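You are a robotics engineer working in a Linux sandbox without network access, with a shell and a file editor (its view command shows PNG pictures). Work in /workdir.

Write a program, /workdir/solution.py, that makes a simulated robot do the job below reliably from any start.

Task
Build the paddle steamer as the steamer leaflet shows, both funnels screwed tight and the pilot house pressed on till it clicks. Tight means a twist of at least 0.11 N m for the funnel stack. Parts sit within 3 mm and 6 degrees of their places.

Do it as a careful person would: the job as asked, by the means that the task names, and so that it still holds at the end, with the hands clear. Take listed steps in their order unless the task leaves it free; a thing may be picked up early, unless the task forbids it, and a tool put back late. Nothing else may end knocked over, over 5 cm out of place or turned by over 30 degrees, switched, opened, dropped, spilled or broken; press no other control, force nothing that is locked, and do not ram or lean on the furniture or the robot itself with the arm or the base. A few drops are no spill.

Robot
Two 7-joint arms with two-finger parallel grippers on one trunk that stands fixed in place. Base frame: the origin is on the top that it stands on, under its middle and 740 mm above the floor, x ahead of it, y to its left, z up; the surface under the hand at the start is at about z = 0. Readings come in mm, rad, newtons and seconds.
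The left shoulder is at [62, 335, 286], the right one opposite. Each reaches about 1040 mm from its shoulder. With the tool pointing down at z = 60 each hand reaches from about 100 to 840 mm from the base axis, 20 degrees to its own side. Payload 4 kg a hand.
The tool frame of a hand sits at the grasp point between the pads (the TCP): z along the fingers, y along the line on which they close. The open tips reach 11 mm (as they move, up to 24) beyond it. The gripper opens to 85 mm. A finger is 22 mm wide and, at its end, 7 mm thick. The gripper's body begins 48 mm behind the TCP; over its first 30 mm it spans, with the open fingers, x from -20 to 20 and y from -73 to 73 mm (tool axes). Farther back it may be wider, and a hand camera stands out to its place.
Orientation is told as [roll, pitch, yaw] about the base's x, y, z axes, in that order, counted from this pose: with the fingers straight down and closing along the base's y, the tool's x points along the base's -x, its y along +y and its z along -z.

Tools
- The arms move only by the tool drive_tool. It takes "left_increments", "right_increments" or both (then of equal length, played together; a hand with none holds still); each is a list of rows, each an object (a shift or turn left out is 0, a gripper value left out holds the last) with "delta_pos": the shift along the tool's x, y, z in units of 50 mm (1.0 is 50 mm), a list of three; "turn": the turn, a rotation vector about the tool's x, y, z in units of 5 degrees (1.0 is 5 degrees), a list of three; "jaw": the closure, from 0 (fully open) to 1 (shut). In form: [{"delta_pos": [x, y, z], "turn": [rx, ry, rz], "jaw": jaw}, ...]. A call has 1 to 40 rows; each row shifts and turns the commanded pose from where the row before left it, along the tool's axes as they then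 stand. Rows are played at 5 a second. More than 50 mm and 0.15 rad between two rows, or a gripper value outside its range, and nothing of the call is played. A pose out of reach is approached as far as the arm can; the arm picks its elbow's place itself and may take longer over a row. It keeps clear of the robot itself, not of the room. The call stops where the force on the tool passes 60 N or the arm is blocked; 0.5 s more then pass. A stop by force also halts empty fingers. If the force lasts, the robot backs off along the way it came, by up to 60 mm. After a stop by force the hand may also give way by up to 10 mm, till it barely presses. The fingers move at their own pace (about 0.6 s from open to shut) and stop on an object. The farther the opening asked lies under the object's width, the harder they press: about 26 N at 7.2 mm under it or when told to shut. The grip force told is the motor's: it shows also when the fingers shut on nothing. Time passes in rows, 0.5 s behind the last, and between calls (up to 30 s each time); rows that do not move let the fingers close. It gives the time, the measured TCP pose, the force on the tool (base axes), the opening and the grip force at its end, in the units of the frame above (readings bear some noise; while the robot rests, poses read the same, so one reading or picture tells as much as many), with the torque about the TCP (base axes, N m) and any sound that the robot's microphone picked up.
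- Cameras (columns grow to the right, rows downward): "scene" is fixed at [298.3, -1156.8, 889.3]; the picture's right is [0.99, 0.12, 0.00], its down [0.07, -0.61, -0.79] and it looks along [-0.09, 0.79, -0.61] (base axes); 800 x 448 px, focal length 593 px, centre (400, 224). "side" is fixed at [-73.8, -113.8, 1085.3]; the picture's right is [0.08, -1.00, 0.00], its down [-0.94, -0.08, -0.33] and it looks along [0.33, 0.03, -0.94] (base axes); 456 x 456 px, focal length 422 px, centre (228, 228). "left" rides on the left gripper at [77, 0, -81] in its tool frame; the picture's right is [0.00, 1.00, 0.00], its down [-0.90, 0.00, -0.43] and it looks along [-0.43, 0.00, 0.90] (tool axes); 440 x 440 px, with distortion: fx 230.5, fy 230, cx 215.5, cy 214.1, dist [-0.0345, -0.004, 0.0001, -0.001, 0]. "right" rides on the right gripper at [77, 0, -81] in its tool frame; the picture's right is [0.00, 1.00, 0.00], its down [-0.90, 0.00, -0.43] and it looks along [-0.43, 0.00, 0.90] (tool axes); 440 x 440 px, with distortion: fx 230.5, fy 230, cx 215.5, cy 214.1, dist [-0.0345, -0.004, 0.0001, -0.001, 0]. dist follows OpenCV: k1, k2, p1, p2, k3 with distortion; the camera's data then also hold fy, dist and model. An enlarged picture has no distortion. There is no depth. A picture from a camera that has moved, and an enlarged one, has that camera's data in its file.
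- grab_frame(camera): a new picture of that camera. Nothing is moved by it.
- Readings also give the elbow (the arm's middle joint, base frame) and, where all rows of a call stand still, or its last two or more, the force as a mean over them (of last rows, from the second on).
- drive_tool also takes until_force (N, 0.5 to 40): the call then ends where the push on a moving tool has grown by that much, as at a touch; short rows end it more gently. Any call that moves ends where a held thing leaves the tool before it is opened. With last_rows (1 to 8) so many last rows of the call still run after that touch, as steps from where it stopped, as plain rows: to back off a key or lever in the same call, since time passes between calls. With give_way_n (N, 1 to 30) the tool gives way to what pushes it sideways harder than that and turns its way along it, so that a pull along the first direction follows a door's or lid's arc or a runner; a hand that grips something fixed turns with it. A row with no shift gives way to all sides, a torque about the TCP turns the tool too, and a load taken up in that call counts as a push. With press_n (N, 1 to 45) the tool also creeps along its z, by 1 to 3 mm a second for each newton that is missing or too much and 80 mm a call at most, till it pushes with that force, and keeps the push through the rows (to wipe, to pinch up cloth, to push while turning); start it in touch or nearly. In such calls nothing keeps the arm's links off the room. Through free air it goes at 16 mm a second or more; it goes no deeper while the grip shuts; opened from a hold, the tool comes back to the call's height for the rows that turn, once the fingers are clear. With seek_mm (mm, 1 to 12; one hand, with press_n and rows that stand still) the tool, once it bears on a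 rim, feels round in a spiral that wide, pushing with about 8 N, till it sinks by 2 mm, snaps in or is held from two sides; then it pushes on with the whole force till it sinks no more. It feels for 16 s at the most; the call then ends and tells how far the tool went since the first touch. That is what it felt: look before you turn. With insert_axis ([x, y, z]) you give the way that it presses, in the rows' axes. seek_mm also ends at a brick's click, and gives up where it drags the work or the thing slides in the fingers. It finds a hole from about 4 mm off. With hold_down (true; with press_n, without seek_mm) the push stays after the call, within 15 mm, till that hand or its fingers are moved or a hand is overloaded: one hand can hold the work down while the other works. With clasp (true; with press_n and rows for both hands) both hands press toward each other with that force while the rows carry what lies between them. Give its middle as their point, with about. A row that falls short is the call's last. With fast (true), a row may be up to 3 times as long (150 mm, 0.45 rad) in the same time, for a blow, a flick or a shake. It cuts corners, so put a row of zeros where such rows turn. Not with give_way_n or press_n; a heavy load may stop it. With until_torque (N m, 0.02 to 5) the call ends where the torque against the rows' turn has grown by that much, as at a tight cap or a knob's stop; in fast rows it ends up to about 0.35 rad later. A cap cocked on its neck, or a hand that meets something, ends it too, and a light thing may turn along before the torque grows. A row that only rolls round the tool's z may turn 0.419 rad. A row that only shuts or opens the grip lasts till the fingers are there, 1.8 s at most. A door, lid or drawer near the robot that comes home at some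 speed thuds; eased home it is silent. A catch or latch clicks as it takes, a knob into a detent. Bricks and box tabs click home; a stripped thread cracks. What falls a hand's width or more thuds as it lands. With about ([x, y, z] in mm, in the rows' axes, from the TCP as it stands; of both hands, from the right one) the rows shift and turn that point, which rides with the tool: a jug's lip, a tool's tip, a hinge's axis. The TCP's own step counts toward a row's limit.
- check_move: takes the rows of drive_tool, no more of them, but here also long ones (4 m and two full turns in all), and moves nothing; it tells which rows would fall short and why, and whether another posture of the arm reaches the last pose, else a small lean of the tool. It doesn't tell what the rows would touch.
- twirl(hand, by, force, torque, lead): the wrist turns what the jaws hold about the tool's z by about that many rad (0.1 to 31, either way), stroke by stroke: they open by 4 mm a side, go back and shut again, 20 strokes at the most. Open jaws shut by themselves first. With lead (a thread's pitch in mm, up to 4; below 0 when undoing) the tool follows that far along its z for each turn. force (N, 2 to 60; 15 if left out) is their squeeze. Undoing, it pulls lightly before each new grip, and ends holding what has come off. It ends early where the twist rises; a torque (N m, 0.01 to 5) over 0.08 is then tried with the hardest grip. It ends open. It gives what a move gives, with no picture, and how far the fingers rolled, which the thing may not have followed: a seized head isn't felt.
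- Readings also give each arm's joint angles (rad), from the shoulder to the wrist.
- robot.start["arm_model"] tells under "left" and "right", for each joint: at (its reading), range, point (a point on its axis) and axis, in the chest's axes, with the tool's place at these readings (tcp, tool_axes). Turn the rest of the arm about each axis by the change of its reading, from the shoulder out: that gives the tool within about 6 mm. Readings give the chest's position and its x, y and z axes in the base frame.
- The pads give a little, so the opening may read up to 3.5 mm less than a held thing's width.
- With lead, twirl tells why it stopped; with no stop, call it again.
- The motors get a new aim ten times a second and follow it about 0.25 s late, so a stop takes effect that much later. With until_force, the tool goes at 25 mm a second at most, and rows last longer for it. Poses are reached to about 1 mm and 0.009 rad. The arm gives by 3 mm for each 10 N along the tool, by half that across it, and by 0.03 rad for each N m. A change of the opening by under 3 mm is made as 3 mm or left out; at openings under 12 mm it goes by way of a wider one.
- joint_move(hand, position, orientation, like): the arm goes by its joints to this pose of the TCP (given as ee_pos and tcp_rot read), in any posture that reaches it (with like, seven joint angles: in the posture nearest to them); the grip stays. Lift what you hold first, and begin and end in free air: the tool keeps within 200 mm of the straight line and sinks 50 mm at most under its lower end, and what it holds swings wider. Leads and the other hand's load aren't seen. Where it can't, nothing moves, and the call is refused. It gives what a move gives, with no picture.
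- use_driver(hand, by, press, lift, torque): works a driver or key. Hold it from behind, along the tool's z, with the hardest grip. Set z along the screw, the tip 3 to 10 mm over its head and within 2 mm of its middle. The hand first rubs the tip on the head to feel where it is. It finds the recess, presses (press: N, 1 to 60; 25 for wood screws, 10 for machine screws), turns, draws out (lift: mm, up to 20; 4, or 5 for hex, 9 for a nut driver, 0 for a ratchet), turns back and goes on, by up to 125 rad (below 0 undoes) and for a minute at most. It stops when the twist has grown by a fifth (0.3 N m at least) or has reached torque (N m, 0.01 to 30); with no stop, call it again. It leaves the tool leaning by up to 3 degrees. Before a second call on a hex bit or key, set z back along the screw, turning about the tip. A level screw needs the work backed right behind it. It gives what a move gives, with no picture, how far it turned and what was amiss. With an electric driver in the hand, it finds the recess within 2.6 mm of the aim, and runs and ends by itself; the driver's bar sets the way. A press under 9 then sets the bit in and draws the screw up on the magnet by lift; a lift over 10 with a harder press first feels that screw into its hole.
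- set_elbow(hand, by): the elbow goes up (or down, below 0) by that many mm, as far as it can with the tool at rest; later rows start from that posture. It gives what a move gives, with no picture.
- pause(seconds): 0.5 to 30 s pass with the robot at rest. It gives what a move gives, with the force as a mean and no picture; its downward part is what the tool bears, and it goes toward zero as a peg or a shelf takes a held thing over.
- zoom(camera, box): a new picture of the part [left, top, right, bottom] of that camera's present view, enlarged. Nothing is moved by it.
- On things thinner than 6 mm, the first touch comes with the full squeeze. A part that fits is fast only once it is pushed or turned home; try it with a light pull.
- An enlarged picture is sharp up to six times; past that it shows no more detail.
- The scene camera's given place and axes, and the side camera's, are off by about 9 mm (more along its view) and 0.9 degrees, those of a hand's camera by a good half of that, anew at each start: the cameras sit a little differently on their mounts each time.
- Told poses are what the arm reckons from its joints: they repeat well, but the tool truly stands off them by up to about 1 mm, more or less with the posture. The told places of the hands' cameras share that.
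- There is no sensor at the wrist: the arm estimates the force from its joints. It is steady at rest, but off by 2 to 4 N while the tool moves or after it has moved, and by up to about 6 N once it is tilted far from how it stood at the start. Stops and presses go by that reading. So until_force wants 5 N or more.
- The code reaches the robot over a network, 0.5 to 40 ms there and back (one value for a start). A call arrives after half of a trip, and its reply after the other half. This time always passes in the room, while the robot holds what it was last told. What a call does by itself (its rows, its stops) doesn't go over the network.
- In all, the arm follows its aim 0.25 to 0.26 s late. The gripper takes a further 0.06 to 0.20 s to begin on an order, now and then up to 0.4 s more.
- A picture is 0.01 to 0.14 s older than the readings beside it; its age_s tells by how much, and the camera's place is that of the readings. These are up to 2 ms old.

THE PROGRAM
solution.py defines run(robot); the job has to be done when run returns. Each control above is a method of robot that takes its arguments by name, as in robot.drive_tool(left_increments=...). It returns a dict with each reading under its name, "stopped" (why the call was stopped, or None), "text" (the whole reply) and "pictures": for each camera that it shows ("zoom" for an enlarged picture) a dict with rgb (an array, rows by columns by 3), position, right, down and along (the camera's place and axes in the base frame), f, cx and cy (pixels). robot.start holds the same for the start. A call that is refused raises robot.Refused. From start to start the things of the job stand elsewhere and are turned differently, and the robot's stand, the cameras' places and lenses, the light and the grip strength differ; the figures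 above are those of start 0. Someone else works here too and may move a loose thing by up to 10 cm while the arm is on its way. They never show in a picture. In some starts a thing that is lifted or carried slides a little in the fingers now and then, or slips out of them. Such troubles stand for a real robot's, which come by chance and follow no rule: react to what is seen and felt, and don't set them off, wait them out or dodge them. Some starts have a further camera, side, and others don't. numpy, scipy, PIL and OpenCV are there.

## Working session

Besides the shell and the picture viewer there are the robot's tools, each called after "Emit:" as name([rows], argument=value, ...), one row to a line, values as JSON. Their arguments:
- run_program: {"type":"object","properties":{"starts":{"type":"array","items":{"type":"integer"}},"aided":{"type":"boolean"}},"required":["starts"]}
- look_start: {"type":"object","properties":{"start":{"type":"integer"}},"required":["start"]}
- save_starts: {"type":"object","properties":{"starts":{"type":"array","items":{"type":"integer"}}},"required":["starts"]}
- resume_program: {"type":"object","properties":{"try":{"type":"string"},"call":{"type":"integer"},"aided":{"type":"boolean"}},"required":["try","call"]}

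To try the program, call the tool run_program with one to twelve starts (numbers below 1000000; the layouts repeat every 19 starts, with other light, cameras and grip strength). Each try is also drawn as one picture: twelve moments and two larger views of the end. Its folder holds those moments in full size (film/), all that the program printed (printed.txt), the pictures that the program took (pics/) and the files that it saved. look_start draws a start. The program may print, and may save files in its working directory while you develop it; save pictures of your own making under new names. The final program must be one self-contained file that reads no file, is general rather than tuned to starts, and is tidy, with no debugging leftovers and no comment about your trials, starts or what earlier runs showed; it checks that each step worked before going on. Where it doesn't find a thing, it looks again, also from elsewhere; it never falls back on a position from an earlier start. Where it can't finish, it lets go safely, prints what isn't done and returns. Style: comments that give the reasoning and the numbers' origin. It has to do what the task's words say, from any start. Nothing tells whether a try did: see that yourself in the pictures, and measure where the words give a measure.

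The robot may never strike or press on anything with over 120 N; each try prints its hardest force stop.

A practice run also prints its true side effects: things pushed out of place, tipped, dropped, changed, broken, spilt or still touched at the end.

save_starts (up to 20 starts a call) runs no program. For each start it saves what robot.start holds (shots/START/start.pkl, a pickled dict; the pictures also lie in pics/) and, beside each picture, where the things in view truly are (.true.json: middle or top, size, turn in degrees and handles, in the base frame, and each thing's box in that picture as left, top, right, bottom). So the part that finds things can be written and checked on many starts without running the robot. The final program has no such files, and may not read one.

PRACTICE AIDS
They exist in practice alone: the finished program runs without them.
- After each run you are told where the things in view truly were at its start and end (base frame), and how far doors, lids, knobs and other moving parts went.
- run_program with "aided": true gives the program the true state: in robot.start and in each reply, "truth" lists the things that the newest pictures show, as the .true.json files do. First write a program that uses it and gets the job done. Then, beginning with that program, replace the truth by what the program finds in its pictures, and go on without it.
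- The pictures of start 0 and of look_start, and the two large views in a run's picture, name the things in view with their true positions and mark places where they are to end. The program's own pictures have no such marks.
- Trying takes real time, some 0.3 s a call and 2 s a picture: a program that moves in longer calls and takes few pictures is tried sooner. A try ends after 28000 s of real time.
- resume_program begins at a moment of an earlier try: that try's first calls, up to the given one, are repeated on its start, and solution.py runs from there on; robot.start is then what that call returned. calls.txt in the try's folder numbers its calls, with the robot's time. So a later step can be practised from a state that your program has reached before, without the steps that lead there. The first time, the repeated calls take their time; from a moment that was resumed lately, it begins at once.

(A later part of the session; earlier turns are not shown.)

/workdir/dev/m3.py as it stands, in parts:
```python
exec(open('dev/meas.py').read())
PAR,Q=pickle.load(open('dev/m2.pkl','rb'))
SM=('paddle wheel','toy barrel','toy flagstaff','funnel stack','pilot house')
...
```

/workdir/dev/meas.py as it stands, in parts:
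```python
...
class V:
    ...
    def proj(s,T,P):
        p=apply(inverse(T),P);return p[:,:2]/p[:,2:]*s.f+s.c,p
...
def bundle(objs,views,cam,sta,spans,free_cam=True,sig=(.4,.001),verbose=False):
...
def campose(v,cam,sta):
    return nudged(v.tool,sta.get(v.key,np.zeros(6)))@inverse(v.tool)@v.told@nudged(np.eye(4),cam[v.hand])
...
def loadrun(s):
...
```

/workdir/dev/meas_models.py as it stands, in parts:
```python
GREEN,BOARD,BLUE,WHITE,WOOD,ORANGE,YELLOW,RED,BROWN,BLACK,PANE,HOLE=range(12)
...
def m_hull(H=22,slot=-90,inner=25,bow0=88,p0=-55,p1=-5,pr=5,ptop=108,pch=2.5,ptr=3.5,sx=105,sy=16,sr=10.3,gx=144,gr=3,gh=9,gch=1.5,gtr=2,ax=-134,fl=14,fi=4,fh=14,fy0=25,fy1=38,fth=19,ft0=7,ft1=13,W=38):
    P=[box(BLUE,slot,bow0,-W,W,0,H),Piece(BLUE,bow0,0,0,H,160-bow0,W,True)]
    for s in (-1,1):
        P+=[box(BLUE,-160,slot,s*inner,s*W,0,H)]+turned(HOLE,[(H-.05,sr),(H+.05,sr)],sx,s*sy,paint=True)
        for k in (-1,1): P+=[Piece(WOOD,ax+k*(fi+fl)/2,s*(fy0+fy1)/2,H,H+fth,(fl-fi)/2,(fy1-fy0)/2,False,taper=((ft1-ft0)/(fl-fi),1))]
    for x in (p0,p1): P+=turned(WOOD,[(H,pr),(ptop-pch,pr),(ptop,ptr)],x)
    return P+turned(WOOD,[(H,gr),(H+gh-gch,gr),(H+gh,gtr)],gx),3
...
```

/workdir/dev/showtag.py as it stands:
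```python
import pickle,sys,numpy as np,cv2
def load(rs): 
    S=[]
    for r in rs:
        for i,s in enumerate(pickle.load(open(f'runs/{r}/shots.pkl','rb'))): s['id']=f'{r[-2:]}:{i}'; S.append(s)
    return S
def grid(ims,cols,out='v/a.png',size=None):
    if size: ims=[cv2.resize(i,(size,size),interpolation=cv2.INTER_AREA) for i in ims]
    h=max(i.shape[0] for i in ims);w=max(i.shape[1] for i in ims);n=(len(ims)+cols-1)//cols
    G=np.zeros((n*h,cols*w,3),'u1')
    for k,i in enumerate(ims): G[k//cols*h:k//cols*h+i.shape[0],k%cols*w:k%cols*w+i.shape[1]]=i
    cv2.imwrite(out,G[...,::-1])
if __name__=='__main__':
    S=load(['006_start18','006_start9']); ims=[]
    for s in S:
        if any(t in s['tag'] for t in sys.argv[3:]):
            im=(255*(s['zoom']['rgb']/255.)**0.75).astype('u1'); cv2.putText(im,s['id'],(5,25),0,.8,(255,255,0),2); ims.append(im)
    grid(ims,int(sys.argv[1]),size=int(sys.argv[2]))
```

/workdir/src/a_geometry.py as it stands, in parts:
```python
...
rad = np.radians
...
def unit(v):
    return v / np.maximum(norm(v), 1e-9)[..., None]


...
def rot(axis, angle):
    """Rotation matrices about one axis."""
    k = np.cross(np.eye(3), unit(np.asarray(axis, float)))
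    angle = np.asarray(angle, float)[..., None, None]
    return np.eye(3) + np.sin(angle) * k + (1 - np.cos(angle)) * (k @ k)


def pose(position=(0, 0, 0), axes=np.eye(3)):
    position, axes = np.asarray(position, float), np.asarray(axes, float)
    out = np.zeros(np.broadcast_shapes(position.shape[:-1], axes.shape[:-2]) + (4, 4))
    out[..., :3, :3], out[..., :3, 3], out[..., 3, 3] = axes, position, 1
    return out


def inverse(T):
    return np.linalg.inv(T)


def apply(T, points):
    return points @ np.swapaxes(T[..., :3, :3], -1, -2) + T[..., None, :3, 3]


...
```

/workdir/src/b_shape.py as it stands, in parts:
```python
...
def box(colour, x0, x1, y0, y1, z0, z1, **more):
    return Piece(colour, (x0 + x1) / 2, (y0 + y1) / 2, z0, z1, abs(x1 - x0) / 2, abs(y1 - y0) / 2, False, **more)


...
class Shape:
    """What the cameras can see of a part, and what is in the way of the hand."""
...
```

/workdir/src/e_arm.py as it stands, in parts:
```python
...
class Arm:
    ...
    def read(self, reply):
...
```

View /workdir/v/b.png

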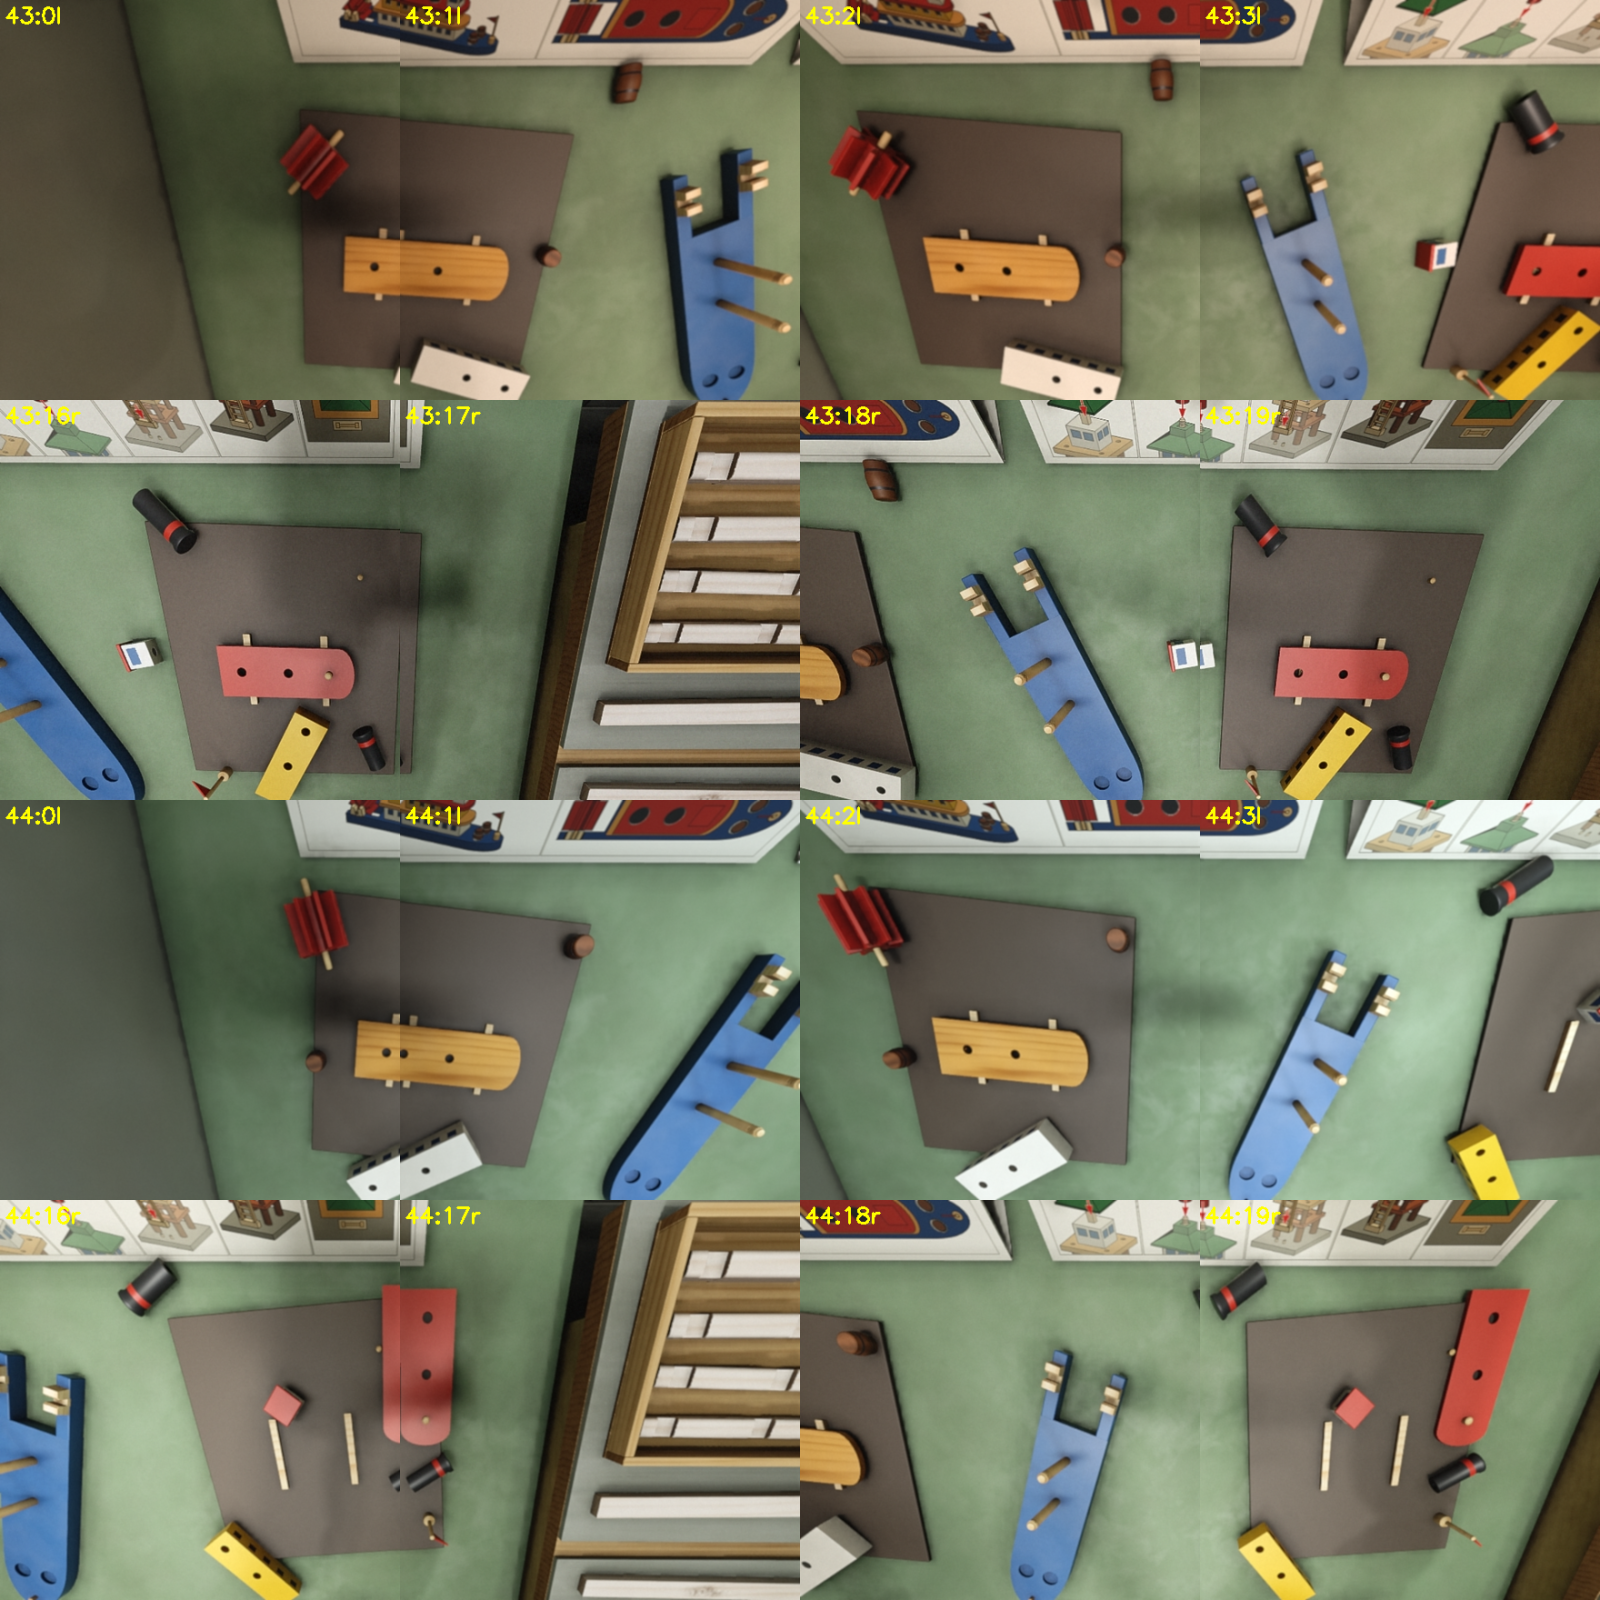

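```bash
cd /workdir && cat > dev/m4.py <<'E'
# measure the boards: rails and peg, from the survey tiles
exec(open('dev/meas.py').read())
def m_board(a=130,b=140,H=9,r0=-45,r1=45,ry=-5,rl=42,rw=4,rh=17):
    return [box(BOARD,-a,a,-b,b,0,H)]+[box(WOOD,x-rw,x+rw,ry-rl,ry+rl,H,rh) for x in (r0,r1)],5
import glob
ims=[]
for r in ('008_start44','008_start42','009_start54','009_start55'):
    S=[V(x) for x in pickle.load(open(f'runs/{r}/shots.pkl','rb'))];T=pickle.load(open(f'runs/{r}/truth.pkl','rb'))
    t=[t for t in T if 'hull' in t['name']][0];P=pickle.load(open('dev/m3.pkl','rb'))[0]['steamer hull']
    o=dict(shape=Shape(*m_hull(**P)),T=pose([*t['centre'][:2],0],rot(Z,rad(t['yaw']))),views=[v for v in S if v.tag=='hull']);cam={h:np.zeros(6) for h in ('left','right')};sta={}
    bundle([o],None,cam,sta,[10,8,6,5,4,3,2,2,1,1,.7]);print(r,o['med'],o['T'][:3,3],t['centre'])
    for t in T:
        if 'board' not in t['name']: continue
        Tb=pose([*t['centre'][:2],0],rot(Z,rad(t['yaw'])));g=np.mgrid[160:-160:-1,-160:160].astype(float);Pw=apply(Tb,np.c_[g[1].ravel(),g[0].ravel(),np.full(320*320,17.)])
        best=None
        for v in S:
            if v.tag!='tile': continue
            u,p=v.proj(campose(v,cam,sta),Pw);n=((u>0)&(u<440)).all(1).mean()
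            if best is None or n>best[0]: best=(n,cv2.remap(v.rgb,u.reshape(320,320,2).astype('f4'),None,1))
        im=cv2.resize(best[1],None,fx=1.5,fy=1.5)
        for k in range(-100,101,50):
            cv2.line(im,(int((k+160)*1.5),0),(int((k+160)*1.5),479),(0,255,255) if k==0 else (0,120,120),1);cv2.line(im,(0,int((160-k)*1.5)),(479,int((160-k)*1.5)),(0,255,255) if k==0 else (0,120,120),1)
        ims.append(im)
grid(ims[:6],3)
E
python dev/m4.py
```

```text
008_start44 0.05869290761511411 [266.87  60.62   0.21] [267.0, 60.0, 54.0]
008_start42 0.04721216455876424 [309.46  94.65   0.04] [308.0, 94.0, 54.0]
009_start54 0.05084920443199857 [287.61 148.98   0.84] [288.0, 149.0, 54.0]
009_start55 0.050135380458643436 [272.16 -47.7   -0.39] [272.0, -48.0, 54.0]
```

View /workdir/v/a.png

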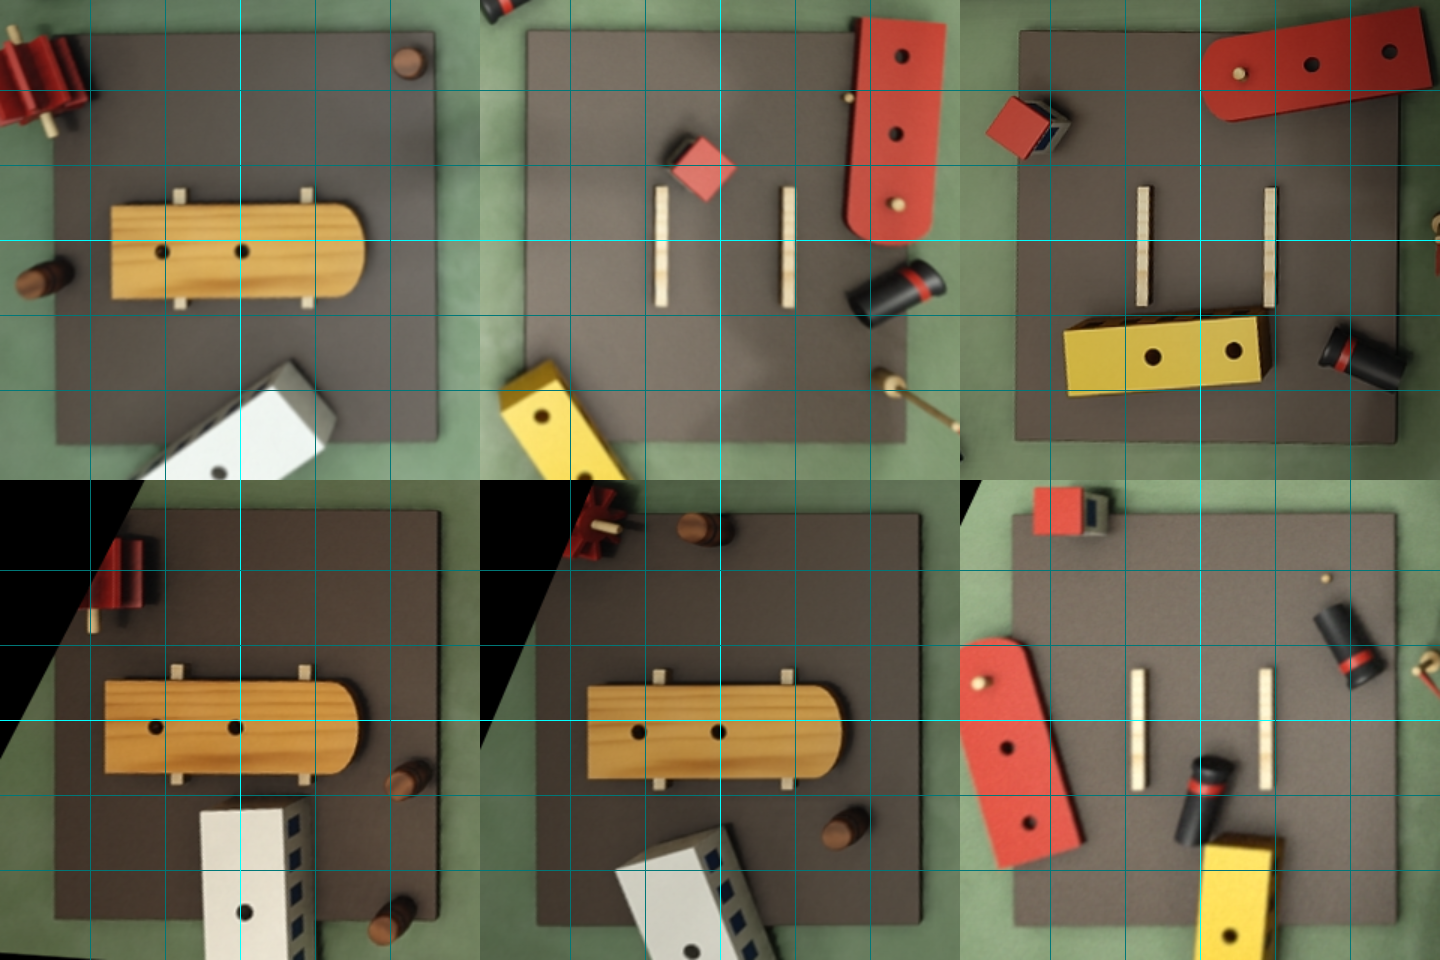

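```bash
cd /workdir && cat > dev/m5.py <<'E'
exec(open('dev/meas.py').read())
PAR,Q=pickle.load(open('dev/m2.pkl','rb'))
ims=[]
for s in (9,18):
    objs=loadrun(s);Ts,cam,sta=Q[s];o=objs[0];o['shape']=Shape(*m_hull(**PAR['steamer hull']));bundle([o],None,cam,sta,[4,3,2,1,1,.7]);T=o['T']
    # rectify onto vertical planes through features
    for name,c,ax,half in (('post',[-2,0,100],None,12),('fork',[-135.3,38,32],X,16),('fork',[-135.3,-38,32],X,16),('socket',[106,16,20],None,14),('peg',[144,0,29],None,8)):
        best=None
        for v in o['views']:
            Tc=campose(v,cam,sta);eye=apply(inverse(T),Tc[None,:3,3])[0];w=unit(eye-c);a=unit(np.cross(Z,w)) if ax is None else ax;n=np.cross(a,Z)
            if ax is not None and w[1]*c[1]<0: continue
            g=(np.mgrid[0:320,0:320]-159.5)/160*half;P=np.array(c)+g[1].reshape(-1,1)*a-g[0].reshape(-1,1)*Z;u,p=v.proj(Tc,apply(T,P))
            if not((u>0)&(u<440)).all(): continue
            q=abs(w@n)*v.f/p[:,2].mean()
            if best is None or q>best[0]: best=(q,cv2.remap((255*(v.rgb/255.)**.6).astype('u1'),u.reshape(320,320,2).astype('f4'),None,2),np.degrees(np.arcsin(w[2])))
        if best is None: ims.append(np.zeros((320,320,3),'u1'));continue
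        im=best[1];print(s,name,best[0],best[2])
        for z in range(int(c[2]-half),int(c[2]+half)+1):
            y=int(159.5-(z-c[2])*160/half);cv2.line(im,(0,y),(14 if z%2 else 26,y),(0,255,255),1)
            if z%4==0: cv2.putText(im,str(z),(28,y+5),0,.45,(0,255,255),1)
        ims.append(im)
grid(ims,5)
E
python dev/m5.py
```

```text
9 post 5.160866886896785 33.77633810538953
9 fork 1.8162358412996746 44.9100969686304
9 fork 1.8404864148803888 45.42199862090255
9 socket 3.0232901537946613 35.813204580712124
9 peg 2.9255047834915673 31.01487871286225
18 post 4.8614761609725035 35.653735214475766
18 fork 1.7882229268874619 45.06548576033346
18 fork 1.8677778183924734 46.229581627945294
18 socket 2.852290665112237 36.77859259875281
18 peg 2.8396397730795875 32.02891999717531
```

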